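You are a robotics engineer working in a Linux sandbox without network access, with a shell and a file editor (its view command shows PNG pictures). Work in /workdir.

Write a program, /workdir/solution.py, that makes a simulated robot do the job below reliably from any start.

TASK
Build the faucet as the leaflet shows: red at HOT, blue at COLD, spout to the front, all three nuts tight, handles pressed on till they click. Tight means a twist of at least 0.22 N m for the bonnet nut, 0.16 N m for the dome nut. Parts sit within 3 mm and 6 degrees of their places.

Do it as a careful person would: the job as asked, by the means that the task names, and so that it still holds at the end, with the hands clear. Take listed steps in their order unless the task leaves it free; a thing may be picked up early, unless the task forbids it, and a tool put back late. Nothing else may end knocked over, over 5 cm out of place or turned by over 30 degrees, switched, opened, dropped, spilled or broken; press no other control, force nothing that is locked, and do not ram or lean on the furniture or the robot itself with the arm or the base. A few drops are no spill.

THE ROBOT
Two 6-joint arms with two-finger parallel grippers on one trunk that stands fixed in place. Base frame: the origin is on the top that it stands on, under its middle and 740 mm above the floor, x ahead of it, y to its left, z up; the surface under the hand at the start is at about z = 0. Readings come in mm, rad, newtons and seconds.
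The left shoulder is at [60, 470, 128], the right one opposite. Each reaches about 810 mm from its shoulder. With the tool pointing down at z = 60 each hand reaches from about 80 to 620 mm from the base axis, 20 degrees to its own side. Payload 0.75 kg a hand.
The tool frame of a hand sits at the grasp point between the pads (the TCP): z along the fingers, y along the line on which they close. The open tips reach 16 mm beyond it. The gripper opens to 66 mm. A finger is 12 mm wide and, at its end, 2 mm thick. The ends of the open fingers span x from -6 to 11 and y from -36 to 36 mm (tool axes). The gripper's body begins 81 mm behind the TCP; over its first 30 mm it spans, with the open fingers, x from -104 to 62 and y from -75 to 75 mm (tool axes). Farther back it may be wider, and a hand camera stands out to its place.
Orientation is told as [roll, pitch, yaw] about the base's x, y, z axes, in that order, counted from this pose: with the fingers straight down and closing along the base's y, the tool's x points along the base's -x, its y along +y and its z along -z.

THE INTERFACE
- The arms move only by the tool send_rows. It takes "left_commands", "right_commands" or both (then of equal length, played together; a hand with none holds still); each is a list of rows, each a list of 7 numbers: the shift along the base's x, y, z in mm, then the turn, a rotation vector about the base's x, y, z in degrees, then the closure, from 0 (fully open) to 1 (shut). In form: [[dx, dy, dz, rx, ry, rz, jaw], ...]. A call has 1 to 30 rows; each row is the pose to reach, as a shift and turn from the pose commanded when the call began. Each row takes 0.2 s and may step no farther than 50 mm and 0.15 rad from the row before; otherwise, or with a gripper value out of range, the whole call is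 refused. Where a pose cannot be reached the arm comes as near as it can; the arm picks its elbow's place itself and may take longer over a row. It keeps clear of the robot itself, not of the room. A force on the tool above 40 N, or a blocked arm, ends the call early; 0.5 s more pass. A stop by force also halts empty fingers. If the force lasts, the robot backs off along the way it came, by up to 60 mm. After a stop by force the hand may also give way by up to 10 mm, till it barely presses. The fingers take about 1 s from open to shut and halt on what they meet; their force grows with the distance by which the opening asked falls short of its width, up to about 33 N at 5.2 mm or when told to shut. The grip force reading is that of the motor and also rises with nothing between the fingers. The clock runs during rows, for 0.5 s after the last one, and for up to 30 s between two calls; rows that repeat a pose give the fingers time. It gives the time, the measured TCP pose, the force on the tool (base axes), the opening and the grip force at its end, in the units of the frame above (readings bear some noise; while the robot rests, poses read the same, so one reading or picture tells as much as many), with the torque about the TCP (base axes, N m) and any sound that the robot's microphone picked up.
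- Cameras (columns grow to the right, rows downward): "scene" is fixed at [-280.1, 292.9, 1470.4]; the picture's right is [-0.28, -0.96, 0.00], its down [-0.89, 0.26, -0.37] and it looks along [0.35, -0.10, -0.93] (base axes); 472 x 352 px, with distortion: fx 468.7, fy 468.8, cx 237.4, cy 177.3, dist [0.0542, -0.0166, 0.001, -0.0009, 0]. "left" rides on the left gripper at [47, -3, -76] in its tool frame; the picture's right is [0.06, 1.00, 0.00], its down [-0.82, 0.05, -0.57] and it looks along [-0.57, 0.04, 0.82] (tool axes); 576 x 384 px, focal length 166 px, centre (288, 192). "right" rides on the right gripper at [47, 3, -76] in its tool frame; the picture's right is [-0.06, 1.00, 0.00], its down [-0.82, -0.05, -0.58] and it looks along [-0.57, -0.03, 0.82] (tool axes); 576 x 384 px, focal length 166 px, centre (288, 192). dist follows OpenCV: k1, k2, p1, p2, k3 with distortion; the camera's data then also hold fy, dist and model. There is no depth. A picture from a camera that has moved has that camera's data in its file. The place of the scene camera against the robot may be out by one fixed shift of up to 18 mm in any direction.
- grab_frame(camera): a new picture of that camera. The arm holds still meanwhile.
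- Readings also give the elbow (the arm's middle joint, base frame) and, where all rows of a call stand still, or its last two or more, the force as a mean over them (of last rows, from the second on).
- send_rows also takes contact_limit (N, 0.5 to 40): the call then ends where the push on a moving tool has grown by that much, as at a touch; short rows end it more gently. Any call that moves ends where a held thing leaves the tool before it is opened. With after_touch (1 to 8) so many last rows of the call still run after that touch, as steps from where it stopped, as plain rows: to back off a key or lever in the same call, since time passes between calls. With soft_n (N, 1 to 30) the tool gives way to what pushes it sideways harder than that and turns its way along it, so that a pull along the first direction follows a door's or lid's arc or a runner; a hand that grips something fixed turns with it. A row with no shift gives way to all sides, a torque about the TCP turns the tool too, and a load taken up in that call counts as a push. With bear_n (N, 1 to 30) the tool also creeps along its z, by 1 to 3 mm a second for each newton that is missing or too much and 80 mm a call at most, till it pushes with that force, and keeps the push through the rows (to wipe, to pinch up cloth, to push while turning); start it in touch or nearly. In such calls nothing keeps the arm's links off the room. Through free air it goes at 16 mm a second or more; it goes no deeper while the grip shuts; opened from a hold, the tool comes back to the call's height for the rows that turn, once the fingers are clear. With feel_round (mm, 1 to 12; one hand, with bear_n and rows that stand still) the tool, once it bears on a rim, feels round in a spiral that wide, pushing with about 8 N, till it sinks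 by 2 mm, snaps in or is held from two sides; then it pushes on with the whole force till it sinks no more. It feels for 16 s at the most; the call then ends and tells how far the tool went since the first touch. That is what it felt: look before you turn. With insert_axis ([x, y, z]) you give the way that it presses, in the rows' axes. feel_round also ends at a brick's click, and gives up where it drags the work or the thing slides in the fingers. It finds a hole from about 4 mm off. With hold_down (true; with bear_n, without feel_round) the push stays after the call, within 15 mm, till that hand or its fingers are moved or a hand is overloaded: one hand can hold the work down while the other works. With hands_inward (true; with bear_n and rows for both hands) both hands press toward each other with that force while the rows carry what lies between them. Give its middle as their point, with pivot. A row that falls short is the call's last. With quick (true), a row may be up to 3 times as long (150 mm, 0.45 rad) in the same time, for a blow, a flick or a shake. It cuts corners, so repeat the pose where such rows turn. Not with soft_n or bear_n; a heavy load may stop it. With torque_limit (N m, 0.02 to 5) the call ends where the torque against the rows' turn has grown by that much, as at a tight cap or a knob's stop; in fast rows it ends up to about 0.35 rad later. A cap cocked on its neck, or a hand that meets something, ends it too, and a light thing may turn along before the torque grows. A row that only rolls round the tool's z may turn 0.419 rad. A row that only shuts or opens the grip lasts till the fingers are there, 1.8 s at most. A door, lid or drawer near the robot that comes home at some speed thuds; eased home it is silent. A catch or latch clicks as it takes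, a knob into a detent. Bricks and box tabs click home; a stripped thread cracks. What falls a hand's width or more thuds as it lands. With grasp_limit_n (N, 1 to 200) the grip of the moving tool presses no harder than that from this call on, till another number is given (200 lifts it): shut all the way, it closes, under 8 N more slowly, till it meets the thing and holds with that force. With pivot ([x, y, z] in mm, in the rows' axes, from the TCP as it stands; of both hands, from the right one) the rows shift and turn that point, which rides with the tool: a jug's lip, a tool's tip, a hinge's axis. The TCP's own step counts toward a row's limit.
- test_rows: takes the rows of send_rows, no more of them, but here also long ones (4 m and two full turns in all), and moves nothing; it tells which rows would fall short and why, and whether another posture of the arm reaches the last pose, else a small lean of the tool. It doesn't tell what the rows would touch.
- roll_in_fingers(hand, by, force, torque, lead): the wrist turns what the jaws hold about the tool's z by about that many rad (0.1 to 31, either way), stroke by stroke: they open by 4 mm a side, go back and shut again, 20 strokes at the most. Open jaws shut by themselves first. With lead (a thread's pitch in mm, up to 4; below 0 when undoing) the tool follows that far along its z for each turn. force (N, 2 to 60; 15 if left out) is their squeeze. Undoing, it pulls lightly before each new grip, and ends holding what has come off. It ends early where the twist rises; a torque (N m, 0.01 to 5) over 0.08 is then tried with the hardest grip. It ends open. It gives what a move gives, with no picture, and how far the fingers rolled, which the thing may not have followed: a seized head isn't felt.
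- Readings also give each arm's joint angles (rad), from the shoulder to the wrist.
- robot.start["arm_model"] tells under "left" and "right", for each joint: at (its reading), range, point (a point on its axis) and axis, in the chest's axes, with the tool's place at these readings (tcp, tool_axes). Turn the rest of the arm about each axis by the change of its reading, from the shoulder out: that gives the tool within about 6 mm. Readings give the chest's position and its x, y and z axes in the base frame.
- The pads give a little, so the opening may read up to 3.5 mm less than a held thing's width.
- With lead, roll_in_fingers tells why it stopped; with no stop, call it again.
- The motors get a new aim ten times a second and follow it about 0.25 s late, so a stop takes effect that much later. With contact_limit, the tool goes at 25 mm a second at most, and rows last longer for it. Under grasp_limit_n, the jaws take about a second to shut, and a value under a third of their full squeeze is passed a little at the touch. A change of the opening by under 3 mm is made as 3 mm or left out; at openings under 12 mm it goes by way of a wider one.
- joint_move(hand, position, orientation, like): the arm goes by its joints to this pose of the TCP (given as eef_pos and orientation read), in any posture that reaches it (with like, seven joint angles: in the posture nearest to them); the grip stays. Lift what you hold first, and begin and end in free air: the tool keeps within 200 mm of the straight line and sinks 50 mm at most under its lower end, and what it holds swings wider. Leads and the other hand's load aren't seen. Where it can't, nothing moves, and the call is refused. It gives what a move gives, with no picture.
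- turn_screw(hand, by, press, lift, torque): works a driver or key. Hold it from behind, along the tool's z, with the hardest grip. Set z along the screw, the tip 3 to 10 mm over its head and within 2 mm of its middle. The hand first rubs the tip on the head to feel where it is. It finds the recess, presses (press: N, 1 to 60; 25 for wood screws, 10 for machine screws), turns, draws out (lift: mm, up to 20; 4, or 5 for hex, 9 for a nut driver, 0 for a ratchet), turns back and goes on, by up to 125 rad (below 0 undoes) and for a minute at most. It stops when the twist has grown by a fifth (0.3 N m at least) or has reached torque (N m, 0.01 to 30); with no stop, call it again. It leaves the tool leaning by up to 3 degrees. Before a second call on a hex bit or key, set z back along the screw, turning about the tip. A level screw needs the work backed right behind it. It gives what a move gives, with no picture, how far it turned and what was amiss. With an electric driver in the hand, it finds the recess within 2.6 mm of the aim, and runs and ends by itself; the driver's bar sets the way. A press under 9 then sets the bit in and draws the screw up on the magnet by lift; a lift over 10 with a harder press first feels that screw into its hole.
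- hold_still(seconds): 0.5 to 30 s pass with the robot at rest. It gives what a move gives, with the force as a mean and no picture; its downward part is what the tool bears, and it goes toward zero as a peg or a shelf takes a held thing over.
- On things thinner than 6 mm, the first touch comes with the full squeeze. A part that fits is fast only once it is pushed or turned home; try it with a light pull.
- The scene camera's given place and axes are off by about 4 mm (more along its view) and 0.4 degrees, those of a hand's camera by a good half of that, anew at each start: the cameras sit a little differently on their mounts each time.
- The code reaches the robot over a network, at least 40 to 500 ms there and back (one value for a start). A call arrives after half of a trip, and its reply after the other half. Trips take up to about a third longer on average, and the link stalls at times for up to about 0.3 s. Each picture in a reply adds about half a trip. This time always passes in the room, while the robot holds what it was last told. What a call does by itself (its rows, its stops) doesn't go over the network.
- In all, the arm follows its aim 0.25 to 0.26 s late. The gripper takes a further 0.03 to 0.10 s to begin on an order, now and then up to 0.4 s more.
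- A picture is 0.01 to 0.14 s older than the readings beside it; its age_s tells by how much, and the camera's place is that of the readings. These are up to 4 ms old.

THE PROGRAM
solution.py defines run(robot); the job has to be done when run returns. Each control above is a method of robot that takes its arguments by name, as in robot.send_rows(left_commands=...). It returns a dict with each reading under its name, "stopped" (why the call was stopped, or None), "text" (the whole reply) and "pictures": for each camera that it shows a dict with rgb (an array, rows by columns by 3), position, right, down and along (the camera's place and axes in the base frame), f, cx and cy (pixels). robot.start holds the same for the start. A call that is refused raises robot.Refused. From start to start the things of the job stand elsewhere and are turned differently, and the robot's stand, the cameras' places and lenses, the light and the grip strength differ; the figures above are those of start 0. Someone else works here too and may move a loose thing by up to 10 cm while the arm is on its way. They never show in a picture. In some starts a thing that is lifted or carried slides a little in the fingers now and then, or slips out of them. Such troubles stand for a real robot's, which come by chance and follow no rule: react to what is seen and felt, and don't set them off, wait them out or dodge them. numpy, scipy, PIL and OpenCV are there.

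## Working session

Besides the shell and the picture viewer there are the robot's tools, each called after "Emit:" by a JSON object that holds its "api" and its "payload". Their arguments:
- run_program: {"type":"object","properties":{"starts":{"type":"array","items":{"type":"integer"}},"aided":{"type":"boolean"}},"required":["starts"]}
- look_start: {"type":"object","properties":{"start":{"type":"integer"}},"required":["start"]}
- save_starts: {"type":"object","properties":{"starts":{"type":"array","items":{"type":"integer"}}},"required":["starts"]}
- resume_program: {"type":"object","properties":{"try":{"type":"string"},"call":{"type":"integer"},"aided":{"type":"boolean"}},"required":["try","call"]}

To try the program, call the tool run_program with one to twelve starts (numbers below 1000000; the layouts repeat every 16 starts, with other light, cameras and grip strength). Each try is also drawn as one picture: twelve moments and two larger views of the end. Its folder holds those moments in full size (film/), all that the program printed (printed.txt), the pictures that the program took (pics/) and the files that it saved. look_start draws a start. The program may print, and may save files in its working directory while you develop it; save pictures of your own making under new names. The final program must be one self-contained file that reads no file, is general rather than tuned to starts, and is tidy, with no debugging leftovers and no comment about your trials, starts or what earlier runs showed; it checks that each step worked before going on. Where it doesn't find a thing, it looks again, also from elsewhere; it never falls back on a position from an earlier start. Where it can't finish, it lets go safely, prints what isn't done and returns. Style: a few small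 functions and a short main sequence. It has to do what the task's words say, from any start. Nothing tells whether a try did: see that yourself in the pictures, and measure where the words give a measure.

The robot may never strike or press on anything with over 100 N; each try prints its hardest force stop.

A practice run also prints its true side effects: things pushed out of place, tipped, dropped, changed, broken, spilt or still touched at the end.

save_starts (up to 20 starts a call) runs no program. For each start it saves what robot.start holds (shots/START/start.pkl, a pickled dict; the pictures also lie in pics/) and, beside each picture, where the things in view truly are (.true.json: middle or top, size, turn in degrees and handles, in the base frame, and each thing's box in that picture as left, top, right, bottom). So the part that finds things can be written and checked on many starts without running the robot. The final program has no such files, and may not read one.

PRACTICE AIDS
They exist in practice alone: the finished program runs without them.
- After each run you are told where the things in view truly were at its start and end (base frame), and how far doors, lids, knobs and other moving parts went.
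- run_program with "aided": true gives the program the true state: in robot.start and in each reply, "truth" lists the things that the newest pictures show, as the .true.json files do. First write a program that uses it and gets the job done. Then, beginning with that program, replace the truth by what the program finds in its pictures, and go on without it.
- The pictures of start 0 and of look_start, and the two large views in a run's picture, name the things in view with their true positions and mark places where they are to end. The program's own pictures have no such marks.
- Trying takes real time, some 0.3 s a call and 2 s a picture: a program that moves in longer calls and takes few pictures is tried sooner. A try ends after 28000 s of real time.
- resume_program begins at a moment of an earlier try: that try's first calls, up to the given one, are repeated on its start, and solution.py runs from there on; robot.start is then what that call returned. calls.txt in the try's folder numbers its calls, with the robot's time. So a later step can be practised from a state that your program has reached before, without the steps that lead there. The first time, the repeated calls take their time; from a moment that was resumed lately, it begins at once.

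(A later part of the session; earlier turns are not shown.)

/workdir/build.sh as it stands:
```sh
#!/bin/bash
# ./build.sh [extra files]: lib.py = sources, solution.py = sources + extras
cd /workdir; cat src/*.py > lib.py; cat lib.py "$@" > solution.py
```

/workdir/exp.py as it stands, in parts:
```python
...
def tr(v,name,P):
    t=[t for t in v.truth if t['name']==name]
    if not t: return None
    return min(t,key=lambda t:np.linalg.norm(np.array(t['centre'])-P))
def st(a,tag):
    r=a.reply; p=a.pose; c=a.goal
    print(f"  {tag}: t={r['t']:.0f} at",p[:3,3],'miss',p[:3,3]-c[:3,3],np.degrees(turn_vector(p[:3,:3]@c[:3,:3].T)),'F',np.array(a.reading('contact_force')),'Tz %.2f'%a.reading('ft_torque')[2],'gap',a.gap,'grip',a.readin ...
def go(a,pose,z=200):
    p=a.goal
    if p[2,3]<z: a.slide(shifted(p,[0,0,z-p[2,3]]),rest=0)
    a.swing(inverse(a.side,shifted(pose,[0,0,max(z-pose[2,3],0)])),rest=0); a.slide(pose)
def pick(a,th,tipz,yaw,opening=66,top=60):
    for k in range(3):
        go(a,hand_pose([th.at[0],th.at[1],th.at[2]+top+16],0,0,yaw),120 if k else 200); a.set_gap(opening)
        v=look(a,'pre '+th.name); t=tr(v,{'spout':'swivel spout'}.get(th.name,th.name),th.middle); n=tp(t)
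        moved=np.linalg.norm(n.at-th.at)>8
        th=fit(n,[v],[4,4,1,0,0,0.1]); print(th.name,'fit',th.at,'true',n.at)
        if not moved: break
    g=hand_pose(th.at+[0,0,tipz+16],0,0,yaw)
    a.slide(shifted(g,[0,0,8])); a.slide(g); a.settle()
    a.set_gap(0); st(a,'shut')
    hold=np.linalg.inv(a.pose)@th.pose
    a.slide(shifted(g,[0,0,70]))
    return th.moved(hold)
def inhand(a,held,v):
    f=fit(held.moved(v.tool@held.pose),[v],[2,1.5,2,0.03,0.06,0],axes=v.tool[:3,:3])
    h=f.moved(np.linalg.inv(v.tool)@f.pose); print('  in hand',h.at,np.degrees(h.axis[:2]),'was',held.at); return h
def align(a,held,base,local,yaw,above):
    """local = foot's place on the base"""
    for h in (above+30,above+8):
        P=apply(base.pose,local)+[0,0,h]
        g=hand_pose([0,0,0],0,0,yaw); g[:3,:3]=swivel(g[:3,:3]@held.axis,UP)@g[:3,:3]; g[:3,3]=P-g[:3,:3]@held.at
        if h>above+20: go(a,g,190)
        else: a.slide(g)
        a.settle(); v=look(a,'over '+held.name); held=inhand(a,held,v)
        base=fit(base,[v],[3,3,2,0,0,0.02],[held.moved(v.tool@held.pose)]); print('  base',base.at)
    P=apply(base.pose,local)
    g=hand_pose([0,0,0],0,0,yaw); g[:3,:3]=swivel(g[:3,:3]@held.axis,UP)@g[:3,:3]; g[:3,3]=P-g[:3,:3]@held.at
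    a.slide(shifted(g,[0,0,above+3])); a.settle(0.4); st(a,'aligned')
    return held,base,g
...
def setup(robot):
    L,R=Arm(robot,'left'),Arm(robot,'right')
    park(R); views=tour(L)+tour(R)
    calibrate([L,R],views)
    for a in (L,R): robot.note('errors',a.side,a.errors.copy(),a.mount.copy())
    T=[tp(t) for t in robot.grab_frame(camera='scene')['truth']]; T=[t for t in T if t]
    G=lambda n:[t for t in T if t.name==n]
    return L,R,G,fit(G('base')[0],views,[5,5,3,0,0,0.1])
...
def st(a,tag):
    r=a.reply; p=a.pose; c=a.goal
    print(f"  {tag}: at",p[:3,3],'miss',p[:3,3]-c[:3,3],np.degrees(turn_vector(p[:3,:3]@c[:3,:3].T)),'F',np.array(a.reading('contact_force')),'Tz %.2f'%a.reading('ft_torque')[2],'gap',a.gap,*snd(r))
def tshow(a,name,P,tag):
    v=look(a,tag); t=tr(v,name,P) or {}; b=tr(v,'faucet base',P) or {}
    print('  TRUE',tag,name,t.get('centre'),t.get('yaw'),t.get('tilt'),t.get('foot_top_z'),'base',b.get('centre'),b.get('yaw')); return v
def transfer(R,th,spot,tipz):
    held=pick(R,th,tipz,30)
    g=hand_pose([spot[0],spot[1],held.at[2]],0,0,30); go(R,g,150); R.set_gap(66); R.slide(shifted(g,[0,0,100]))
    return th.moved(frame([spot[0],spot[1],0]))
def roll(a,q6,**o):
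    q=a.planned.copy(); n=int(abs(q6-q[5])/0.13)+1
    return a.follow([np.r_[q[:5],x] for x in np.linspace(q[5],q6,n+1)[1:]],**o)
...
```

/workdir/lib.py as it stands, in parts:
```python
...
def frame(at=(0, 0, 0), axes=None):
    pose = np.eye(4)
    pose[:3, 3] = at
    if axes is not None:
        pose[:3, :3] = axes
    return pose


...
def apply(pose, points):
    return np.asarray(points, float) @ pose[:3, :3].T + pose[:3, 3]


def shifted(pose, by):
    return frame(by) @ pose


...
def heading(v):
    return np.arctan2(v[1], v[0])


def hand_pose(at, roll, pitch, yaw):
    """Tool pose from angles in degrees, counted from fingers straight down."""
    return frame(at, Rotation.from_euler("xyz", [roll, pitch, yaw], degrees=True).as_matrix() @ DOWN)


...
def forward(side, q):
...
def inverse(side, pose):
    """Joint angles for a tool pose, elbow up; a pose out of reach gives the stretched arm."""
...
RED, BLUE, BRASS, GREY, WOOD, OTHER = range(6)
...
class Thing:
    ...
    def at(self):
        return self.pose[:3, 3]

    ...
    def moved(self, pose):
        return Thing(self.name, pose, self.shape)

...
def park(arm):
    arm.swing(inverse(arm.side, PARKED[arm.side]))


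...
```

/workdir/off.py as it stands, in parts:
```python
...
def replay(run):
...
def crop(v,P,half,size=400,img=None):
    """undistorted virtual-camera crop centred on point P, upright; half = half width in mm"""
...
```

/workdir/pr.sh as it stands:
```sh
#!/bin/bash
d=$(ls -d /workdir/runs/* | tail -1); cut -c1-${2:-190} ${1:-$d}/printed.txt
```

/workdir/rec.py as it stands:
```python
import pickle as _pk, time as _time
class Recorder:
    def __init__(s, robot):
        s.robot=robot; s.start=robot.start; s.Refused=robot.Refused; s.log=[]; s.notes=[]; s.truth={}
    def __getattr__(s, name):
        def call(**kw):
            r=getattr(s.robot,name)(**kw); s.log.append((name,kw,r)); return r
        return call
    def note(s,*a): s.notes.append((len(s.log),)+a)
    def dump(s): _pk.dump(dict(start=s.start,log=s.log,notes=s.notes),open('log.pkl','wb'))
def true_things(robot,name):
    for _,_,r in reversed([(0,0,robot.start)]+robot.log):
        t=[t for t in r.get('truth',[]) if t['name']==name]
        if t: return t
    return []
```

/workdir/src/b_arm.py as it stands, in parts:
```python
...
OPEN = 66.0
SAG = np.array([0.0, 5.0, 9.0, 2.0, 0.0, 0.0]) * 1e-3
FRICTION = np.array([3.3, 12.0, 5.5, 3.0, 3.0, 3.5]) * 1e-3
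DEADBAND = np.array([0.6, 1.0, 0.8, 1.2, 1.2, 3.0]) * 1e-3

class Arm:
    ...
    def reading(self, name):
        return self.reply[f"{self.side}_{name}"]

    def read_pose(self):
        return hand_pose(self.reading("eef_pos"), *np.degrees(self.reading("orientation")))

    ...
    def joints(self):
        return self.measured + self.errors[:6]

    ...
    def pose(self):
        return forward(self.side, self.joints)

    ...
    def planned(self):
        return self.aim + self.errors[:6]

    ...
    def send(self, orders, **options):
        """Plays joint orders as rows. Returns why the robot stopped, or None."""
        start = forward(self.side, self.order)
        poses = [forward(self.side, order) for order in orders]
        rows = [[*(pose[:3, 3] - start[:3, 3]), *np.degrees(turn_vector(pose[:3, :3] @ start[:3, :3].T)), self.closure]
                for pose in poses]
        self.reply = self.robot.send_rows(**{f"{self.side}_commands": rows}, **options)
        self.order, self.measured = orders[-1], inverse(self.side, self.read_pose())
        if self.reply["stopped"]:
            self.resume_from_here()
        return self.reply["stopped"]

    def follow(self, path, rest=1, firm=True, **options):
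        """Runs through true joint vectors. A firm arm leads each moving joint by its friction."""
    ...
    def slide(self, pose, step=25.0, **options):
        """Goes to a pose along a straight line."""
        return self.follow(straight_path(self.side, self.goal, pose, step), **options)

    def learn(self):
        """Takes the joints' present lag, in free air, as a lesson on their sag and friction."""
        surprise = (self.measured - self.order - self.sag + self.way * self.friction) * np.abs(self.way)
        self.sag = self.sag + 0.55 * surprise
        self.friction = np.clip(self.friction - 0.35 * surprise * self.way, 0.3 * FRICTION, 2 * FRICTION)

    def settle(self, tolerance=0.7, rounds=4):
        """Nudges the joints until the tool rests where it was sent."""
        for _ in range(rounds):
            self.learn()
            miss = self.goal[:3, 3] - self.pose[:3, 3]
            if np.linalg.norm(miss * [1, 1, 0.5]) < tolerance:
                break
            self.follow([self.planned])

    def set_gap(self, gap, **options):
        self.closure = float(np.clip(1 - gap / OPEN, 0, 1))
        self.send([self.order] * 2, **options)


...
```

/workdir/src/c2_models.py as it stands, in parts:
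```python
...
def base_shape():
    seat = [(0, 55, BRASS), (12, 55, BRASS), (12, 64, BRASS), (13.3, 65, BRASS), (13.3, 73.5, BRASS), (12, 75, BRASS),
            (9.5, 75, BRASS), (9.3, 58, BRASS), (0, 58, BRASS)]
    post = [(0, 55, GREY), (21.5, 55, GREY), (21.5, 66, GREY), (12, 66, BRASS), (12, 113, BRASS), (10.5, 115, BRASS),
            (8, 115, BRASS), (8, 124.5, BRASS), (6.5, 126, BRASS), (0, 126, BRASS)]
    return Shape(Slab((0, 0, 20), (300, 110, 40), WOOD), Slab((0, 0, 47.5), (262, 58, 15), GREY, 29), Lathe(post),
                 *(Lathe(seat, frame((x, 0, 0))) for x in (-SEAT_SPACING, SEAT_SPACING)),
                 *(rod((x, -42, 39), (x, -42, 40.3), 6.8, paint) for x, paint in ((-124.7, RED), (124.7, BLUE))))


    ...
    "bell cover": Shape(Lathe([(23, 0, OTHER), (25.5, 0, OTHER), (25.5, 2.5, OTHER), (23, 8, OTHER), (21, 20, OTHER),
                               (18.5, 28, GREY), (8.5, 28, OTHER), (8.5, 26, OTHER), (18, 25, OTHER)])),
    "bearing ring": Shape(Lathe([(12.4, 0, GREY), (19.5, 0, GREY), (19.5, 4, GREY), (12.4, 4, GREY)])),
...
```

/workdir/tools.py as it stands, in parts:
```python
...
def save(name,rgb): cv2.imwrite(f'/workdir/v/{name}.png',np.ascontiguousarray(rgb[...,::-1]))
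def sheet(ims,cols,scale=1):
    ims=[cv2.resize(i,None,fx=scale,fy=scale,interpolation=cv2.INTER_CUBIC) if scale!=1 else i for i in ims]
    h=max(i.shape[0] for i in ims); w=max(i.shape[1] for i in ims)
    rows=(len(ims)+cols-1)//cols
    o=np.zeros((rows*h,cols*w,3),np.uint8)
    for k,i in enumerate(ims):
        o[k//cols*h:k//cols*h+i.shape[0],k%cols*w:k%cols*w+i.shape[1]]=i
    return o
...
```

```bash
cd /workdir
python - <<'E'
p='/workdir/src/b_arm.py'
s=open(p).read()
s=s.replace("SAG = np.array([0.0, 5.0, 9.0, 2.0, 0.0, 0.0]) * 1e-3","SAG = np.array([0.0, 11.0, 1.0, 0.0, 10.0, 0.0]) * 1e-3")
s=s.replace("FRICTION = np.array([3.3, 12.0, 5.5, 3.0, 3.0, 3.5]) * 1e-3","FRICTION = np.array([2.5, 11.0, 5.0, 2.5, 2.8, 3.0]) * 1e-3")
s=s.replace("DEADBAND = np.array([0.6, 1.0, 0.8, 1.2, 1.2, 3.0]) * 1e-3","DEADBAND = np.array([1.2, 2.5, 2.0, 3.0, 3.0, 5.0]) * 1e-3")
s=s.replace("0.55 * surprise","0.4 * surprise").replace("0.35 * surprise * self.way, 0.3 * FRICTION","0.12 * surprise * self.way, 0.5 * FRICTION")
s=s.replace("tolerance=0.7, rounds=4","tolerance=0.9, rounds=5").replace("miss * [1, 1, 0.5]","miss * [1, 1, 0.4]")
open(p,'w').write(s)
p='/workdir/exp.py'
s=open(p).read()
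s=s.replace("a.settle(0.4)","a.settle(0.7)").replace("print('  base',base.at)","pass")
s+='''
def screw(L,name,P,gap,tipz,target,yaw0=None):
    total=0
    for k in range(7):
        q=inverse('left',hand_pose(P+[0,0,tipz+16-total*1.5/6.28],0,0,0)); q[5]=-2.85
        L.set_gap(gap+12); roll(L,q[5]); L.follow([q]); L.settle(); L.set_gap(0); st(L,'grip')
        stop=roll(L,2.85,firm=False,torque_limit=0.15); total+=L.joints[5]+2.85
        st(L,f'stroke {k} total {total:.1f}'); tshow(L,name,P,'stroke')
        if stop:
            for i in range(8):
                if L.planned[5]>2.9 or abs(L.reading('ft_torque')[2])>target: break
                roll(L,L.planned[5]+0.025,firm=False,rest=2); st(L,f'lag {L.planned[5]-L.joints[5]:.3f} q {L.joints[5]:.3f}')
            if abs(L.reading('ft_torque')[2])>target: break
    tshow(L,name,P,'end'); roll(L,L.joints[5],firm=False); L.set_gap(gap+14); L.slide(shifted(L.goal,[0,0,70]))
def down(L,g,zs,name):
    for z in zs:
        L.slide(shifted(g,[0,0,z]),step=3,rest=2); st(L,f'z{z}')
def leave(L,g,name,gap=66):
    L.slide(frame([*g[:2,3],L.pose[2,3]],g[:3,:3]),firm=False); L.set_gap(gap); L.slide(shifted(L.goal,[0,0,60])); return tshow(L,name,g[:3,3],'left')
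'''
open(p,'w').write(s)
E
cat > e1.py <<'E'
def main(robot):
    L,R,G,base=setup(robot)
    for name,x in (('hot cartridge',-101.6),('cold cartridge',101.6)):
        held=pick(L,G(name)[0],21,0,50)
        held,base,g=align(L,held,base,[x,0,60],0,15); down(L,g,(-2,),name); leave(L,g,name,45)
    for nut,x in zip(G('bonnet nut'),(-101.6,101.6)):
        held=pick(L,nut,2,-60)
        held,base,g=align(L,held,base,[x,0,71],0,38); down(L,g,(1,),name)
        screw(L,'bonnet nut',apply(base.pose,[x,0,70]),33,2,0.33)
    for bell,x in zip(G('bell cover'),(-101.6,101.6)):
        held=pick(L,bell,8,-40)
        held,base,g=align(L,held,base,[x,0,57],0,52); down(L,g,(10,3,0,-4),name); leave(L,g,'bell cover')
    held=pick(L,G('bearing ring')[0],-3,0)
    held,base,g=align(L,held,base,[0,0,66],0,60); down(L,g,(48,40,20,5,0,-3),name); leave(L,g,'bearing ring')
    sp=G('spout')[0]; yaw=np.degrees(heading(sp.pose[:3,0]))+180; yaw=(yaw+180)%360-180
    held=pick(L,sp,8,yaw,top=75)
    v=tshow(L,'swivel spout',L.pose[:3,3],'lifted'); L.slide(shifted(L.goal,[0,0,100])); v=tshow(L,'swivel spout',L.pose[:3,3],'lifted'); st(L,'spout')
    held,base,g=align(L,held,base,[0,0,70],-1,56); down(L,g,(44,35,25,15,5,0,-5,-10),name); leave(L,g,'swivel spout')
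E
./build.sh rec.py exp.py e1.py; ./py -c "import solution"
```

```text
(no output)
```

Emit:
{"api": "run_program", "payload": {"starts": [5], "aided": true}}

```text
start 5: the program ran to its end; ended at 726 s after 459 calls; force stops 5, the hardest at 44 N; side effects: none; picture: runs/014_start5/film.png
truly, at the start (base frame, mm): faucet base middle [356.0, 152.0, 63.0], turned -91.0 degrees; hot cartridge middle [184.0, 266.0, 24.0], turned 94.0 degrees; bell cover middle [173.0, 156.0, 14.0], turned 169.0 degrees; cold cartridge middle [244.0, 155.0, 24.0], turned 130.0 degrees; bell cover middle [244.0, 30.0, 14.0], turned 87.0 degrees; bearing ring middle [261.0, 405.0, 22.0], turned -80.0 degrees; swivel spout middle [346.0, 495.0, 57.0], turned -80.0 degrees; bonnet nut middle [159.0, -28.0, 8.0], turned 38.0 degrees; hot handle middle [444.0, -181.0, 13.0], turned -80.0 degrees; bonnet nut middle [257.0, -77.0, 8.0], turned -70.0 degrees; cold handle middle [338.0, -92.0, 13.0], turned -37.0 degrees; dome nut middle [539.0, -80.0, 11.0], turned -83.0 degrees; small-parts cup middle [389.0, -380.0, 50.0], turned -92.0 degrees; mesh lid middle [409.0, -473.0, 13.0], turned -87.0 degrees; slotted lid middle [409.0, -563.0, 13.0], turned -88.0 degrees; cutlery cup middle [249.0, -380.0, 50.0], turned -88.0 degrees
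truly, at the end (base frame, mm): faucet base middle [354.0, 154.0, 63.0], turned -90.0 degrees; hot cartridge middle [354.0, 255.0, 84.0], turned -108.0 degrees; bell cover middle [354.0, 255.0, 74.0], turned -147.0 degrees; cold cartridge middle [354.0, 52.0, 84.0], turned 117.0 degrees; bell cover middle [353.0, 53.0, 74.0], turned 129.0 degrees; bearing ring middle [354.0, 154.0, 68.0], turned -81.0 degrees; swivel spout middle [483.0, 153.0, 16.0], turned -24.0 degrees; hot handle middle [444.0, -181.0, 13.0], turned -80.0 degrees; bonnet nut middle [282.0, 59.0, 8.0], turned -100.0 degrees; cold handle middle [338.0, -92.0, 13.0], turned -37.0 degrees; dome nut middle [539.0, -80.0, 11.0], turned -83.0 degrees; small-parts cup middle [389.0, -380.0, 50.0], turned -92.0 degrees; cutlery cup middle [249.0, -380.0, 50.0], turned -88.0 degrees; mesh lid middle [409.0, -473.0, 13.0], turned -87.0 degrees; cutlery cup middle [389.0, -282.0, 50.0], turned -93.0 degrees; faucet leaflet middle [622.0, 181.0, 133.0], turned -89.0 degrees
.6 511.7  35.4] miss [ 1.4  0.1 -0.3] [ 0.  -0.1 -0.2] F [-0.7 -0.6  3.2] Tz -0.03 gap 38.5
  TRUE lifted swivel spout [341.0, 495.0, 96.0] -81.0 21 [14.0, 178.0] base [354.0, 154.0, 63.0] -90.0
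  TRUE lifted swivel spout [385.0, 524.0, 119.0] -84.0 76 [-1.0, 238.0] base [354.0, 154.0, 63.0] -90.0
  spout: at [439.9 513.2 206.4] miss [4.6 1.6 0.7] [ 0.1 -0.2  0.5] F [ 1.9  0.5 -4.5] Tz -0.01 gap 37.3
  in hand [ 3.   0.4 27.6] [-2.1 -0.1] was [ 1.4  0.2 23.7]
  in hand [ 2.8 -0.7 25.2] [-0.8  0.3] was [ 3.   0.4 27.6]
  aligned: at [356.8 155.  154.8] miss [ 0.1  0.1 -0. ] [ 0.5 -0.1 -0. ] F [-4.1  6.1 -1.2] Tz 0.00 gap 0.0
  z44: at [356.4 155.1 141.9] miss [-0.3  0.2  2.1] [-0.4 -0.3  0.2] F [ 1.1 -1.6 10.5] Tz -0.04 gap 0.0
  z35: at [356.5 155.1 141.9] miss [-0.2  0.2 11.1] [-1.  -0.7  0. ] F [-1.6  1.4 18.2] Tz -0.01 gap 0.0
  z25: at [357.  154.3 141.9] miss [ 0.3 -0.6 21.1] [-1.7 -1.7 -0.1] F [-3.5  5.2 33.5] Tz -0.06 gap 0.0
  z15: at [357.3 154.1 142.2] miss [0. 0. 0.] [0. 0. 0.] F [-2.   0.6  1. ] Tz -0.01 gap 0.0 stops so far: 1, the hardest at 43 N stopped in row 4 (left hand): the force on the tool passed its limit at 43 N (the readings are from after the stop); the commanded pose is now the measured one
  z5: at [358.2 152.7 142.3] miss [0. 0. 0.] [0. 0. 0.] F [-0.9  0.8  0.2] Tz -0.02 gap 0.0 stops so far: 2, the hardest at 43 N stopped in row 10 (left hand): the force on the tool passed its limit at 43 N (the readings are from after the stop); the commanded pose is now the measured one
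  z0: at [359.1 151.6 142.2] miss [0. 0. 0.] [0. 0. 0.] F [ 0.3 -0.1  1.5] Tz -0.02 gap 0.0 stops so far: 3, the hardest at 43 N stopped in row 12 (left hand): the force on the tool passed its limit at 41 N (the readings are from after the stop); the commanded pose is now the measured one
  z-5: at [360.  151.  142.5] miss [0. 0. 0.] [0. 0. 0.] F [-0.3  0.5  1.8] Tz -0.02 gap 0.0 stops so far: 4, the hardest at 44 N stopped in row 12 (left hand): the force on the tool passed its limit at 44 N (the readings are from after the stop); the commanded pose is now the measured one
  z-10: at [360.3 150.3 142.4] miss [0. 0. 0.] [0. 0. 0.] F [-0.1  0.9  1.5] Tz 0.02 gap 0.0 stops so far: 5, the hardest at 44 N stopped in row 11 (left hand): the force on the tool passed its limit at 42 N (the readings are from after the stop); the commanded pose is now the measured one
  TRUE left swivel spout [483.0, 153.0, 16.0] -24.0 95 [-12.0, 44.0] base [354.0, 154.0, 63.0] -90.0
```

```bash
cd /workdir; ./pr.sh | grep -v "in hand" | sed -n '11,85p' | sed 's/ base \[.*//' | cut -c1-170
```

```text
bonnet nut fit [159.5 -27.7  -0.3] true [159. -28.   0.]
  shut: at [153.9 -28.4  17.3] miss [-5.6 -0.7 -0.4] [-0.2  0.2 -0.5] F [-2.   2.6  6.2] Tz 0.00 gap 32.0
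  aligned: at [354.9 248.1 129.2] miss [-0.2  0.4 -0.4] [ 0.  -0.2 -0.4] F [-0.3  0.   1.5] Tz -0.03 gap 32.0
  z1: at [358.7 249.   98.2] miss [3.5 1.3 8.6] [-0.3 -0.8  0.1] F [ 0.   1.3 14.6] Tz -0.02 gap 30.4
  grip: at [356.  254.5  88.7] miss [-0.5 -0.3  1.2] [-0.3 -0.1  0.2] F [ 5.1 -4.1 -0.8] Tz 0.04 gap 28.3
  stroke 0 total 0.5: at [355.4 255.2  89.4] miss [0. 0. 0.] [0. 0. 0.] F [-0.8 -0.9  0.9] Tz -0.01 gap 28.1 stopped in row 5 (left hand): the torque grew by the amount a
  TRUE stroke bonnet nut [356.0, 248.0, 102.0] 85.0 49 [79.0, 126.0]
  lag 0.012 q -2.344: at [355.5 255.2  89.3] miss [ 0.1  0.  -0. ] [-0.2  0.   0.9] F [-0.3  0.5 -1.2] Tz 0.11 gap 28.1
  lag 0.007 q -2.313: at [355.6 255.1  89.3] miss [ 0.2 -0.1 -0. ] [-0.3  0.   0.7] F [ 0.  -0.9  2.2] Tz 0.03 gap 28.1
  lag 0.019 q -2.300: at [355.5 255.2  89.3] miss [ 0.1  0.  -0. ] [-0.2 -0.   1.3] F [ 0.1 -0.1  2. ] Tz 0.13 gap 28.1
  lag 0.011 q -2.267: at [355.6 255.4  89.3] miss [ 0.2  0.2 -0. ] [-0.3  0.   0.9] F [ 0.4 -0.8  0.2] Tz 0.08 gap 28.1
  lag 0.011 q -2.242: at [355.6 255.5  89.3] miss [ 0.2  0.3 -0. ] [-0.3 -0.   0.9] F [-0.3  0.7  0.5] Tz 0.08 gap 28.1
  lag 0.010 q -2.216: at [355.6 255.7  89.4] miss [0.2 0.5 0.1] [-0.3 -0.   0.9] F [-0.1 -0.2 -1. ] Tz 0.05 gap 28.1
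  lag 0.013 q -2.194: at [355.6 255.7  89.3] miss [ 0.2  0.5 -0. ] [-0.3 -0.1  1. ] F [-0.3  1.2  1.7] Tz 0.08 gap 28.1
  lag 0.003 q -2.159: at [355.6 255.5  89.4] miss [0.1 0.3 0.1] [-0.5 -0.1  0.6] F [0.3 1.6 0.7] Tz 0.03 gap 28.1
  grip: at [356.7 253.5  87.3] miss [ 0.2 -1.4 -0.1] [ 0.1 -0.1  0.1] F [-3.8  1.2  2.9] Tz 0.09 gap 28.3
  stroke 1 total 6.2: at [354.6 253.8  91.1] miss [-1.9 -1.   3.7] [ 0.6 -0.1  0.3] F [-2.8  0.5  7.6] Tz 0.09 gap 27.5
  TRUE stroke bonnet nut [354.0, 253.0, 104.0] 112.0 48 [80.0, 127.0]
  grip: at [356.2 255.3  83.4] miss [-0.3  0.5 -2.7] [ 0.2  0.1 -0.2] F [ 3.3 -2.2  4.5] Tz -0.02 gap 27.4
  stroke 2 total 11.8: at [355.8 255.1  86.5] miss [-0.7  0.2  0.5] [ 0.7 -0.2  0.7] F [-0.4 -0.7  3.2] Tz 0.09 gap 26.1
  TRUE stroke bonnet nut [357.0, 253.0, 105.0] 140.0 45 [84.0, 127.0]
  grip: at [356.6 255.3  85.7] miss [0.2 0.4 1. ] [ 0.1 -0.2  0.2] F [ 6.1 -2.9  1.2] Tz 0.01 gap 32.8
  stroke 3 total 17.5: at [357.9 255.2  84.6] miss [ 1.4  0.3 -0.1] [ 0.6 -0.2  0.5] F [ 4.  -3.2  1.2] Tz 0.07 gap 32.0
  TRUE stroke bonnet nut [356.0, 254.0, 78.0] 173.0 0 [70.0, 86.0]
  grip: at [356.7 255.4  83.4] miss [0.2 0.5 0.1] [ 0.1 -0.1  0.1] F [-3.1  2.8  1.7] Tz 0.01 gap 31.9
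  stroke 4 total 23.2: at [355.9 255.7  82.2] miss [-0.6  0.9 -1.1] [1.  0.3 0.2] F [0.4 0.1 3.9] Tz 0.01 gap 32.0
  TRUE stroke bonnet nut [355.0, 254.0, 76.0] -153.0 0 [68.0, 84.0]
  grip: at [356.6 254.5  80.8] miss [ 0.1 -0.3 -1.2] [0.2 0.2 0.3] F [-2.6  2.1  1.5] Tz -0.01 gap 32.0
  stroke 5 total 28.9: at [357.  255.5  80.3] miss [ 0.5  0.6 -1.6] [0.8 0.2 0.3] F [ 2.5 -1.7 -2.4] Tz 0.03 gap 32.0
  TRUE stroke bonnet nut [355.0, 254.0, 75.0] -122.0 0 [67.0, 83.0]
  grip: at [356.9 254.3  80.7] miss [ 0.4 -0.6  0.1] [ 0.  -0.2 -0. ] F [-2.7  2.3  1.8] Tz 0.04 gap 32.0
  stroke 6 total 31.2: at [353.2 256.   80.3] miss [0. 0. 0.] [0. 0. 0.] F [-0.2 -0.3 -0.6] Tz -0.17 gap 32.0 stopped in row 19 (left hand): the torque grew by the amount
  TRUE stroke bonnet nut [355.0, 254.0, 74.0] 107.0 0 [66.0, 82.0]
  lag 0.027 q -0.594: at [353.2 256.   80.3] miss [-0.  0. -0.] [-0.   0.1  1.6] F [ 2.7 -3.  -0.7] Tz 0.08 gap 32.0
  lag 0.044 q -0.587: at [353.3 256.   80.4] miss [0.1 0.  0.1] [-0.2  0.2  2.9] F [ 0.1 -0.5 -2.2] Tz 0.22 gap 32.0
  lag 0.051 q -0.568: at [353.3 256.   80.3] miss [0. 0. 0.] [-0.4  0.3  3.5] F [ 2.5 -2.4 -2.8] Tz 0.34 gap 32.0
  TRUE end bonnet nut [355.0, 254.0, 74.0] 107.0 0 [66.0, 82.0]
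bonnet nut fit [257.9 -76.3  -0.4] true [257. -77.   0.]
  shut: at [249.1 -79.5  17. ] miss [-8.9 -3.2 -0.6] [-0.1  0.3 -0.3] F [-2.3  1.9  6.6] Tz 0.06 gap 32.0
  aligned: at [352.6  44.2 128.7] miss [-0.5 -0.1  0.9] [-0.2  0.1 -0.1] F [ 0.2 -1.1  2.5] Tz -0.04 gap 32.0
  z1: at [355.8  42.7 108.4] miss [ 2.7 -1.6 20.5] [-1.5 -1.4 -0.2] F [ 0.1  0.8 22.8] Tz -0.01 gap 32.0
  grip: at [354.2  52.3  88.4] miss [-0.6  0.7  0.4] [1.5 0.4 0.2] F [ 3.8 -7.3 -0.5] Tz 0.00 gap 30.8
  stroke 0 total 5.7: at [354.   51.4  92.4] miss [-0.7 -0.2  4.5] [0.6 0.5 0.1] F [-4.8  7.9 -1.3] Tz 0.01 gap 27.2
  TRUE stroke bonnet nut [359.0, 45.0, 108.0] 35.0 50 [85.0, 130.0]
  grip: at [355.3  52.3  87.8] miss [0.6 0.6 1.1] [0.3 0.2 0.1] F [ 4.4 -6.  -0.2] Tz 0.00 gap 30.6
  stroke 1 total 11.4: at [355.4  51.4  92.8] miss [ 0.7 -0.2  6.2] [0.2 0.3 0.7] F [-2.7  3.9  0.7] Tz 0.00 gap 30.6
  TRUE stroke bonnet nut [359.0, 46.0, 104.0] 80.0 52 [83.0, 125.0]
  grip: at [357.1  53.6  88.1] miss [2.3 1.9 2.8] [-0.2 -0.1  0.2] F [ 3.2 -2.7  0.3] Tz -0.03 gap 28.3
  stroke 2 total 11.5: at [357.2  53.2  88.5] miss [0. 0. 0.] [0. 0. 0.] F [-1.9  2.   0.4] Tz -0.01 gap 28.1 stopped in row 4 (left hand): the torque grew by the amount 
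  TRUE stroke bonnet nut [356.0, 52.0, 100.0] 131.0 46 [78.0, 122.0]
  lag -0.013 q -2.731: at [357.4  53.   88.6] miss [ 0.2 -0.2  0.1] [-1.2 -0.2 -0.4] F [ 7.  -8.9  0.2] Tz 0.08 gap 28.1
  lag -0.005 q -2.715: at [357.4  52.9  88.7] miss [ 0.2 -0.3  0.3] [-1.3 -0.3  0.1] F [ 6.3 -7.5 -3.1] Tz 0.14 gap 28.1
  lag -0.006 q -2.689: at [357.4  52.7  88.9] miss [ 0.2 -0.5  0.4] [-1.4 -0.2  0. ] F [ 5.7 -7.3 -4. ] Tz 0.17 gap 28.3
  lag -0.003 q -2.666: at [357.4  52.5  89. ] miss [ 0.2 -0.7  0.5] [-1.5 -0.3  0.2] F [ 5.8 -8.3 -2.8] Tz 0.11 gap 28.3
  lag -0.010 q -2.634: at [357.2  52.1  89.1] miss [ 0.  -1.1  0.6] [-1.6 -0.2 -0.2] F [ 6.2 -8.6 -4.8] Tz 0.17 gap 28.3
  lag -0.008 q -2.611: at [357.2  51.8  89.1] miss [-0.  -1.4  0.6] [-1.8 -0.1  0. ] F [ 7.7 -9.9 -3. ] Tz 0.16 gap 28.3
  lag -0.006 q -2.588: at [357.4  51.4  89.1] miss [ 0.3 -1.8  0.6] [-1.9 -0.2  0.1] F [ 7.  -9.1 -4.9] Tz 0.22 gap 28.3
  lag -0.009 q -2.560: at [357.3  51.1  89.1] miss [ 0.2 -2.1  0.6] [-2.  -0.2 -0. ] F [  6.6 -10.3  -5.2] Tz 0.19 gap 28.3
  grip: at [357.4  52.4  88. ] miss [2.6 0.8 2.7] [-0.3 -0.2 -0.5] F [-0.2  1.9  6.9] Tz -0.20 gap 28.4
  stroke 3 total 11.6: at [357.4  52.5  88.7] miss [0. 0. 0.] [0. 0. 0.] F [-0.2  2.2  1.3] Tz 0.03 gap 28.1 stopped in row 3 (left hand): the torque grew by the amount a
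  TRUE stroke bonnet nut [356.0, 49.0, 100.0] 110.0 47 [79.0, 121.0]
  lag 0.008 q -2.737: at [357.4  52.3  88.7] miss [-0.  -0.2 -0. ] [-0.1 -0.1  0.5] F [ 2.1 -2.8 -0.8] Tz 0.08 gap 28.1
  lag 0.007 q -2.711: at [357.3  52.   88.8] miss [-0.1 -0.5  0.1] [-0.2 -0.   0.4] F [ 2.8 -2.6 -0.2] Tz 0.10 gap 28.3
  lag 0.007 q -2.686: at [357.4  51.8  88.8] miss [-0.  -0.7  0.1] [-0.5 -0.   0.5] F [ 1.7 -3.9 -1.9] Tz 0.09 gap 28.3
  lag 0.002 q -2.656: at [357.7  51.3  88.7] miss [ 0.2 -1.2 -0. ] [-0.8 -0.   0.3] F [ 5.1 -8.6  2.7] Tz 0.06 gap 28.3
  lag 0.013 q -2.642: at [357.6  51.2  88.8] miss [ 0.2 -1.3  0.1] [-0.8  0.   0.9] F [-1.1  0.4 -4.8] Tz 0.13 gap 28.3
  lag 0.012 q -2.616: at [357.6  51.   89. ] miss [ 0.2 -1.5  0.3] [-0.8  0.   0.9] F [ 0.2 -1.1 -5.4] Tz 0.17 gap 28.3
  lag 0.012 q -2.591: at [357.4  50.7  89.3] miss [-0.  -1.8  0.6] [-0.9 -0.   0.8] F [ 2.  -2.1 -4.7] Tz 0.18 gap 28.3
  lag 0.010 q -2.565: at [357.3  50.4  89.4] miss [-0.1 -2.1  0.7] [-0.9 -0.1  0.7] F [ 1.5 -2.8 -5. ] Tz 0.16 gap 28.3
  grip: at [357.   52.5  84.8] miss [ 2.2  0.9 -0.4] [ 0.2 -0.2 -0.1] F [-4.7  7.2  0.3] Tz -0.06 gap 27.7
  stroke 4 total 14.1: at [342.9  50.   94.1] miss [0. 0. 0.] [0. 0. 0.] F [0.6 0.1 1.5] Tz 0.02 gap 12.4 stopped in row 21 (left hand): the torque grew by the amount ask
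  TRUE stroke bonnet nut [329.0, 57.0, 108.0] -32.0 90 [85.0, 131.0]
  lag -0.001 q -0.328: at [342.1  50.4  93.4] miss [-0.8  0.3 -0.6] [-0.1  0.3  0.1] F [ 3.4 -3.6  0.1] Tz 0.07 gap 12.4
  lag -0.003 q -0.301: at [342.   50.6  93.4] miss [-0.9  0.5 -0.7] [-0.1  0.4  0. ] F [ 4.8 -6.2  2.5] Tz 0.04 gap 12.4
  lag -0.008 q -0.270: at [341.8  50.9  93.4] miss [-1.   0.8 -0.7] [-0.2  0.5 -0.2] F [ 4.9 -5.6  2.1] Tz 0.05 gap 12.4
```

```bash
cd /workdir; ./pr.sh | sed -n '/^bell cover fit/,/spout: at/p' | sed 's/ base \[.*//' | cut -c1-150; cat > /tmp/a.py <<'E'
from off import *
D,arms,views=replay('014_start5')
ims=[]
vs=[v for v in views if v.tag in('over bell cover','over bearing ring','left','pre spout','lifted')][2:]
print([v.tag for v in vs])
for v in vs[:12]:
    ims.append(crop(v,apply(v.tool,[0,0,35]),55,400)[0])
save('a',sheet(ims,4))
E
./py /tmp/a.py
```

```text
bell cover fit [172.7 156.6   0.8] true [173. 156.   0.]
  shut: at [172.6 155.7  25.4] miss [-0.1 -0.9  0.6] [-0.1 -0.1 -0.4] F [-2.5  3.4  0.9] Tz 0.02 gap 43.4
  in hand [ 1.  -0.3 23.7] [-0.7  0. ] was [ 0.5  0.8 24.6]
  in hand [ 1.1 -0.2 23.9] [-1.1  0.3] was [ 1.  -0.3 23.7]
  aligned: at [355.  256.7 134.8] miss [ 0.2  0.3 -0.6] [-0.1 -0.1  0.3] F [ 0.5 -0.4  1.8] Tz -0.02 gap 43.4
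  z10: at [354.1 256.8  91.5] miss [-0.7  0.4  1.1] [ 0.1 -0.2  0.1] F [2.7 0.3 2.5] Tz 0.00 gap 43.4
  z3: at [354.  257.2  84.7] miss [-0.7  0.8  1.4] [-0.4 -0.1  0.2] F [ 1.9 -0.8  2.7] Tz -0.02 gap 43.4
  z0: at [354.1 257.   84. ] miss [-0.6  0.6  3.6] [-0.3 -0.2 -0. ] F [-1.7  1.5  8.6] Tz 0.06 gap 43.4
  z-4: at [354.3 256.9  83.9] miss [-0.4  0.5  7.5] [-0.4 -0.3 -0.1] F [-1.5  2.9 17.8] Tz 0.04 gap 43.4
  TRUE left bell cover [354.0, 256.0, 74.0] -150.0 0 [60.0, 88.0]
bell cover fit [242.   30.6   0.8] true [242.  30.   0.]
  shut: at [246.7  32.4  24.9] miss [4.7 1.8 0.1] [-0.1 -0.1  0. ] F [-1.3  2.4  2.2] Tz 0.02 gap 42.8
  in hand [ 2.  -2.4 25.4] [0.9 0.6] was [ 2.5 -4.4 24.1]
  in hand [ 3.4 -0.4 23.5] [-1.2  0.2] was [ 2.  -2.4 25.4]
  aligned: at [358.6  54.6 137.3] miss [1.3 1.3 1.6] [ 0.  -0.1  0.3] F [ 6.4 -9.2  0.7] Tz 0.02 gap 42.8
  z10: at [356.2  54.6  89.4] miss [-1.1  1.2 -1.3] [ 0.1 -0.  -0.1] F [ 1.  -0.9  1.8] Tz 0.02 gap 42.8
  z3: at [356.3  54.6  84.4] miss [-1.   1.2  0.7] [-0.  -0.1 -0.3] F [ 1.8 -2.9 10.9] Tz -0.04 gap 42.7
  z0: at [356.4  54.4  84.2] miss [-0.9  1.   3.5] [-0.4 -0.3 -0.6] F [ 2.7 -3.  13.5] Tz -0.04 gap 42.8
  z-4: at [356.4  54.4  84.2] miss [-0.9  1.   7.5] [-0.4 -0.3 -0.6] F [ 2.2 -3.2 14.8] Tz -0.03 gap 42.8
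  TRUE left bell cover [353.0, 53.0, 74.0] 129.0 0 [60.0, 88.0]
bearing ring fit [259.8 405.7  20.1] true [261. 405.  20.]
  shut: at [257.3 406.6  31.8] miss [-2.5  1.  -1.3] [0.3 0.6 0.1] F [-3.7  0.8  0.7] Tz -0.03 gap 37.3
  in hand [-2.8 -0.6 12.1] [1.4 0.2] was [-2.6 -1.  11.7]
  in hand [-2.9 -0.6 12.1] [1.  0.2] was [-2.8 -0.6 12.1]
  aligned: at [351.3 155.5 139.6] miss [-0.3  0.1 -1.6] [0.5 0.4 0. ] F [-4.8  5.2 -1.8] Tz 0.01 gap 37.3
  z48: at [352.1 157.7 127.2] miss [0.5 2.3 1. ] [-0.1 -0.1  0.1] F [-0.1 -0.1  2.9] Tz -0.01 gap 37.3
  z40: at [351.4 156.2 118.9] miss [-0.2  0.8  0.7] [-0.2 -0.3  0. ] F [ 1.7 -1.3  2.7] Tz -0.02 gap 37.3
  z20: at [351.3 156.3  99. ] miss [-0.2  0.9  0.8] [-0.2 -0.3  0. ] F [ 1.3 -1.2  1.9] Tz -0.03 gap 37.3
  z5: at [351.3 156.2  85.8] miss [-0.3  0.8  2.6] [-0.4 -0.4  0.1] F [ 2.9 -2.1  4.5] Tz 0.00 gap 37.3
  z0: at [351.3 156.2  81.7] miss [-0.3  0.8  3.5] [-0.4 -0.4 -0.1] F [ 3.4 -2.3  9.3] Tz -0.06 gap 37.3
  z-3: at [351.7 155.9  81.7] miss [0.1 0.5 6.5] [-0.4 -0.7  0. ] F [-2.   2.4 10. ] Tz 0.06 gap 37.3
  TRUE left bearing ring [354.0, 154.0, 68.0] -81.0 0 [66.0, 70.0]
spout fit [435.3 511.6  11.7] true [435.6 510.8  12. ]
  shut: at [436.6 511.7  35.4] miss [ 1.4  0.1 -0.3] [ 0.  -0.1 -0.2] F [-0.7 -0.6  3.2] Tz -0.03 gap 38.5
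  TRUE lifted swivel spout [341.0, 495.0, 96.0] -81.0 21 [14.0, 178.0]
  TRUE lifted swivel spout [385.0, 524.0, 119.0] -84.0 76 [-1.0, 238.0]
  spout: at [439.9 513.2 206.4] miss [4.6 1.6 0.7] [ 0.1 -0.2  0.5] F [ 1.9  0.5 -4.5] Tz -0.01 gap 37.3
['over bell cover', 'over bell cover', 'left', 'over bell cover', 'over bell cover', 'left', 'over bearing ring', 'over bearing ring', 'left', 'pre spout', 'lifted', 'lifted', 'left']
```

View /workdir/v/a.png

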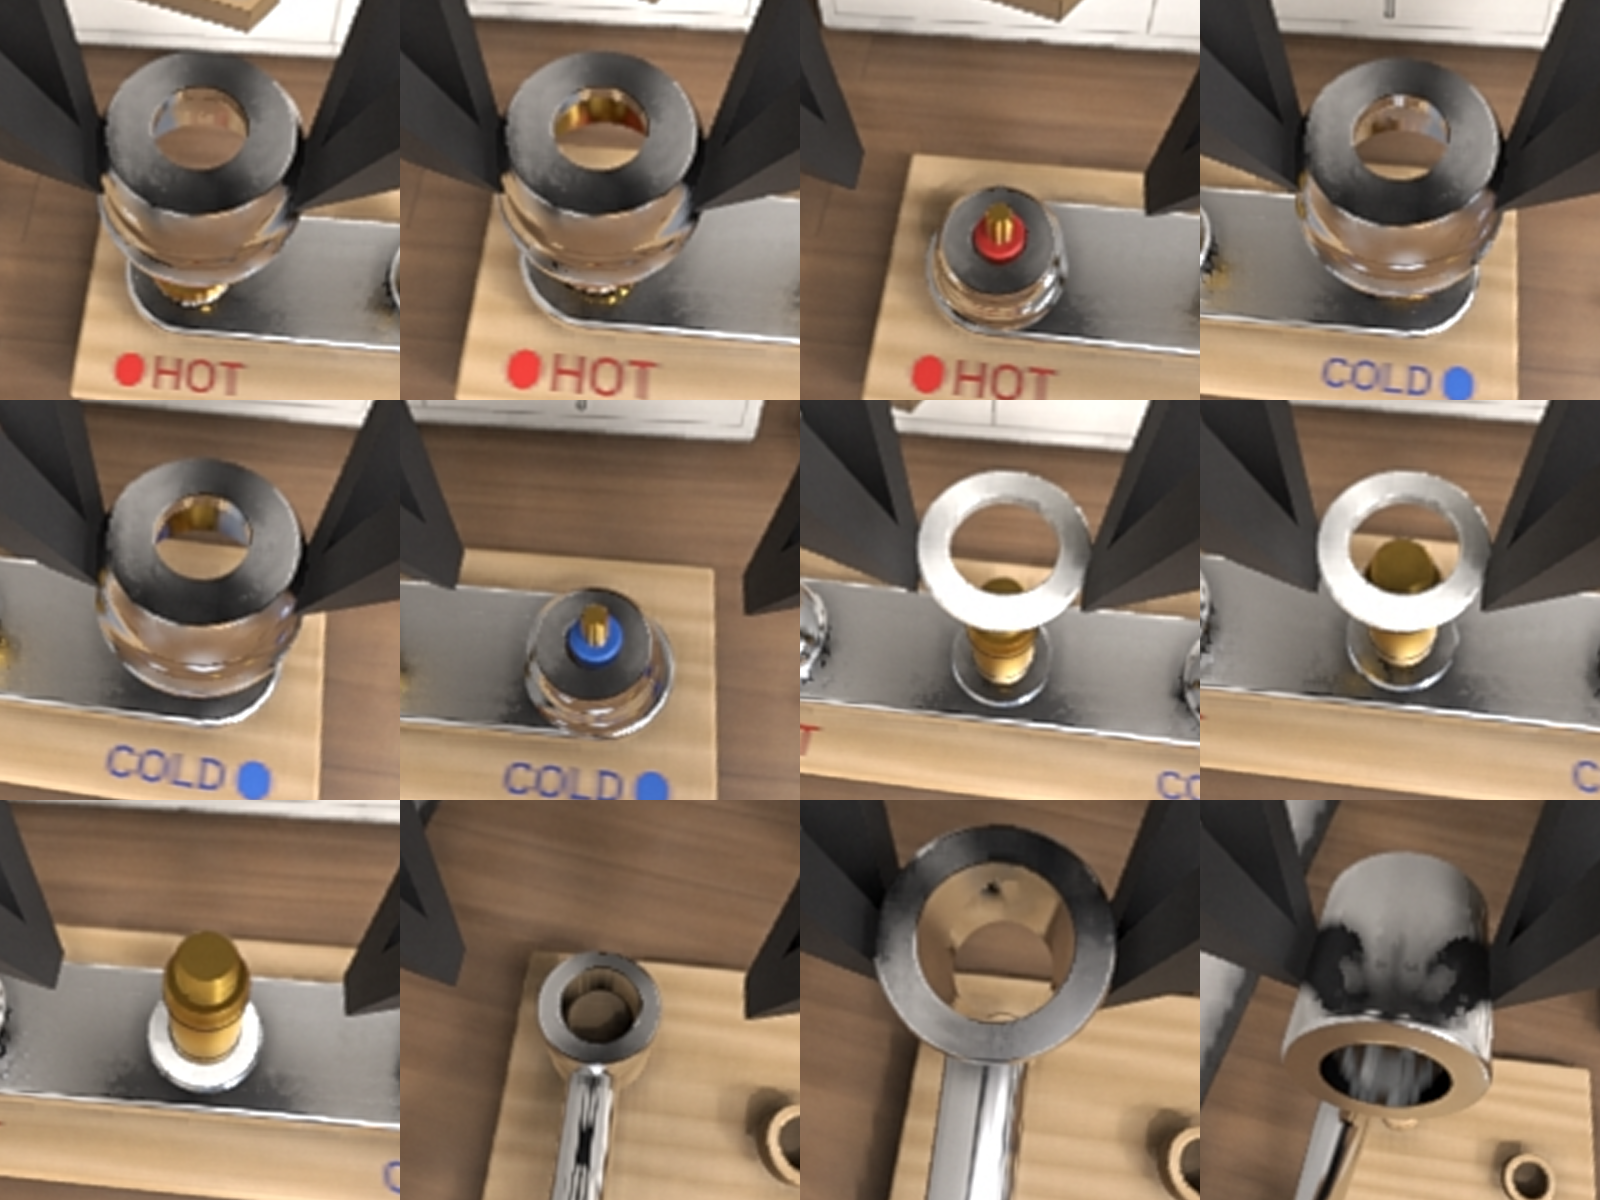

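```bash
cd /workdir
cat > /tmp/a.py <<'E'
from off import *
D,arms,views=replay('014_start5')
a=arms['left']
for v in [v for v in views if v.tag in('pre bonnet nut','pre bell cover')][1::2]:
    print(v.tag)
    for n,kw,r in D['log'][v.call:v.call+9]:
        if n=='send_rows':
            a.reply=r; p=forward('left',inverse('left',a.read_pose())+a.errors[:6]); print(len(kw['left_commands']),np.array(kw['left_commands'][-1]),p[:3,3],r['left_contact_force'],a.gap)
E
./py /tmp/a.py
```

```text
pre bonnet nut
4 [  2.    3.9 -54.5   0.8   0.3   0.7   0. ] [258.4 -74.   17.2] [-0.7, -0.6, 5.6] 66.1
2 [-1.1 -3.3  6.8 -1.4 -0.5 -0.2  0. ] [258.8 -75.3  17.3] [2.8, -7.5, 1.0] 66.1
2 [-0.4 -0.6 -0.  -0.1 -0.2 -0.7  0. ] [259.1 -76.   17.2] [3.6, -9.9, 4.2] 66.1
2 [-0.2 -1.2  4.5 -0.2 -0.3 -0.7  0. ] [260.8 -78.4  24.4] [2.7, -6.2, 1.1] 66.1
2 [ -2.8   4.1 -20.6   1.9   0.7   0.7   0. ] [260.1 -77.   16.9] [3.2, -6.2, 11.1] 65.9
2 [-1.5  1.4  0.   0.5  0.   0.   0. ] [260.1 -76.7  16.9] [4.7, -11.5, 12.2] 65.9
2 [-1.3  0.3  0.   0.2 -0.  -0.2  0. ] [260.1 -76.5  16.9] [2.8, -3.9, 8.6] 65.9
2 [0. 0. 0. 0. 0. 0. 1.] [249.1 -79.5  17. ] [-2.3, 1.9, 6.6] 32.0
4 [ 5.8 -0.2 73.2 -0.6 -0.2 -0.6  1. ] [259.6 -74.1  77.9] [-4.0, 10.2, -2.3] 32.0
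pre bell cover
3 [ -6.6  -0.5 -42.8  -0.2   0.4  -0.2   0. ] [239.8  30.1  33.5] [0.9, -1.2, 1.8] 66.1
2 [ 4.5  2.  -8.   0.2 -0.5  0.2  0. ] [240.6  30.8  26.5] [-0.8, 0.5, 6.1] 65.9
2 [ 0.6  0.  -1.4 -0.2 -0.1  0.1  0. ] [239.6  30.1  24.7] [0.4, -3.2, 9.6] 66.1
2 [ 1.5  0.1  0.  -0.1 -0.1  0.1  0. ] [239.6  30.1  24.7] [-1.7, -0.8, 10.9] 66.1
2 [ 1.3  0.6  0.  -0.  -0.   0.   0. ] [239.7  30.1  24.8] [-1.8, -3.6, 11.7] 65.9
2 [ 3.3 -4.7  4.6 -0.9 -0.4 -0.   0. ] [239.7  29.9  24.9] [-5.2, 4.7, 5.6] 65.9
2 [ 0.1  1.8  0.4  0.5  0.2 -0.1  0. ] [239.7  29.7  25. ] [-4.6, 3.7, 4.1] 65.9
2 [0. 0. 0. 0. 0. 0. 1.] [246.7  32.4  24.9] [-1.3, 2.4, 2.2] 42.8
4 [-4.1 -3.3 85.7 -1.8 -0.6 -0.1  1. ] [244.6  29.5  95.3] [1.0, -1.3, -3.7] 42.8
```

```bash
cd /workdir; python - <<'E'
p='/workdir/exp.py'
s=open(p).read()
s=s.replace("a.slide(shifted(g,[0,0,8])); a.slide(g); a.settle()","a.slide(shifted(g,[0,0,10])); a.settle(); a.slide(g,step=4)")
s=s.replace("g=hand_pose(th.at+[0,0,tipz+16],0,0,yaw)","g=hand_pose(apply(th.pose,[dx,0,tipz+16]),0,0,yaw)").replace("def pick(a,th,tipz,yaw,opening=66,top=60)","def pick(a,th,tipz,yaw,opening=66,top=60,dx=0)")
s=s.replace("hand_pose([th.at[0],th.at[1],th.at[2]+top+16],0,0,yaw)","hand_pose(apply(th.pose,[dx,0,top+16]),0,0,yaw)")
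s=s.replace("[2,1.5,2,0.03,0.06,0]","[3,1.5,2,0.03,0.08,0.02]")
open(p,'w').write(s)
p='/workdir/src/c2_models.py'
s=open(p).read()
s=s.replace("(0, 0, 47.5), (262, 58, 15)","(0, 0, 50), (262, 58, 20)").replace("(9.3, 58, BRASS), (0, 58, BRASS)","(9.3, 60, BRASS), (0, 60, BRASS)")
s=s.replace("(8.5, 28, OTHER), (8.5, 26, OTHER), (18, 25, OTHER)","(8.5, 28, OTHER), (8.5, 23, OTHER), (18, 23, OTHER)")
open(p,'w').write(s)
E
cat > e1.py <<'E'
def main(robot):
    L,R,G,base=setup(robot)
    held=pick(L,G('bearing ring')[0],-3,0)
    held,base,g=align(L,held,base,[0,0,66],0,60); down(L,g,(3,),''); leave(L,g,'bearing ring')
    sp=G('spout')[0]; yaw=np.degrees(heading(sp.pose[:3,0])); yaw=(yaw+180)%360-180
    yaw=(yaw+360)%360-180
    held=pick(L,sp,18,yaw,opening=45,top=75,dx=72)
    v=tshow(L,'swivel spout',L.pose[:3,3],'lifted'); L.slide(shifted(L.goal,[0,0,60])); v=tshow(L,'swivel spout',L.pose[:3,3],'lifted'); st(L,'spout')
    held,base,g=align(L,held,base,[0,0,70],-1,56)
    for z in (50,44,38,32,26,20,14,8,2,-3):
        down(L,g,(z,),''); tshow(L,'swivel spout',g[:3,3],'spout down')
        if L.reading('contact_force')[2]>9: break
    v=leave(L,g,'swivel spout',45); z0=tr(v,'swivel spout',g[:3,3])['foot_top_z'][0]
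    g=hand_pose(apply(base.pose,[0,0,70+43+16.5]),0,0,0); L.slide(shifted(L.goal,[0,0,60])); go(L,shifted(g,[0,0,z0-70+15]),220); L.set_gap(28); L.settle()
    for z in list(range(int(z0-70),0,-6))+[0,-4,-8,-12]:
        down(L,g,(z,),''); 
    tshow(L,'swivel spout',g[:3,3],'pressed'); L.slide(shifted(g,[0,0,60])); tshow(L,'swivel spout',g[:3,3],'pressed')
    name='hot cartridge'; x=-101.6
    held=pick(L,G(name)[0],21,0,50)
    held,base,g=align(L,held,base,[x,0,60],0,15); down(L,g,(-2,),name); leave(L,g,name,45); park(L)
    dome=transfer(R,G('dome nut')[0],(200,-100),4); h=G('hot handle')[0]
    yaw=(np.degrees(heading(h.pose[:3,0]))+45)%90
    held=pick(R,h,4,yaw); g=hand_pose([150,70,held.at[2]+1],0,0,90); go(R,g,150); R.set_gap(50); R.slide(shifted(g,[0,0,100])); park(R)
    held=pick(L,dome,4,-60); held,base,g=align(L,held,base,[0,0,113],0,13); down(L,g,(8,5,2),''); tshow(L,'dome nut',g[:3,3],'on')
    screw(L,'dome nut',apply(base.pose,[0,0,118]),38,4,0.3)
    held=pick(L,h.moved(frame([150,70,0])),4,0); held,base,g=align(L,held,base,[x,0,93],0,16)
    for z in (12,8,4,0,-4,-8):
        down(L,g,(z,),''); tshow(L,'hot handle',g[:3,3],'on')
    leave(L,g,'hot handle')
E
./build.sh rec.py exp.py e1.py; ./py -c "import solution"
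```

```text
(no output)
```

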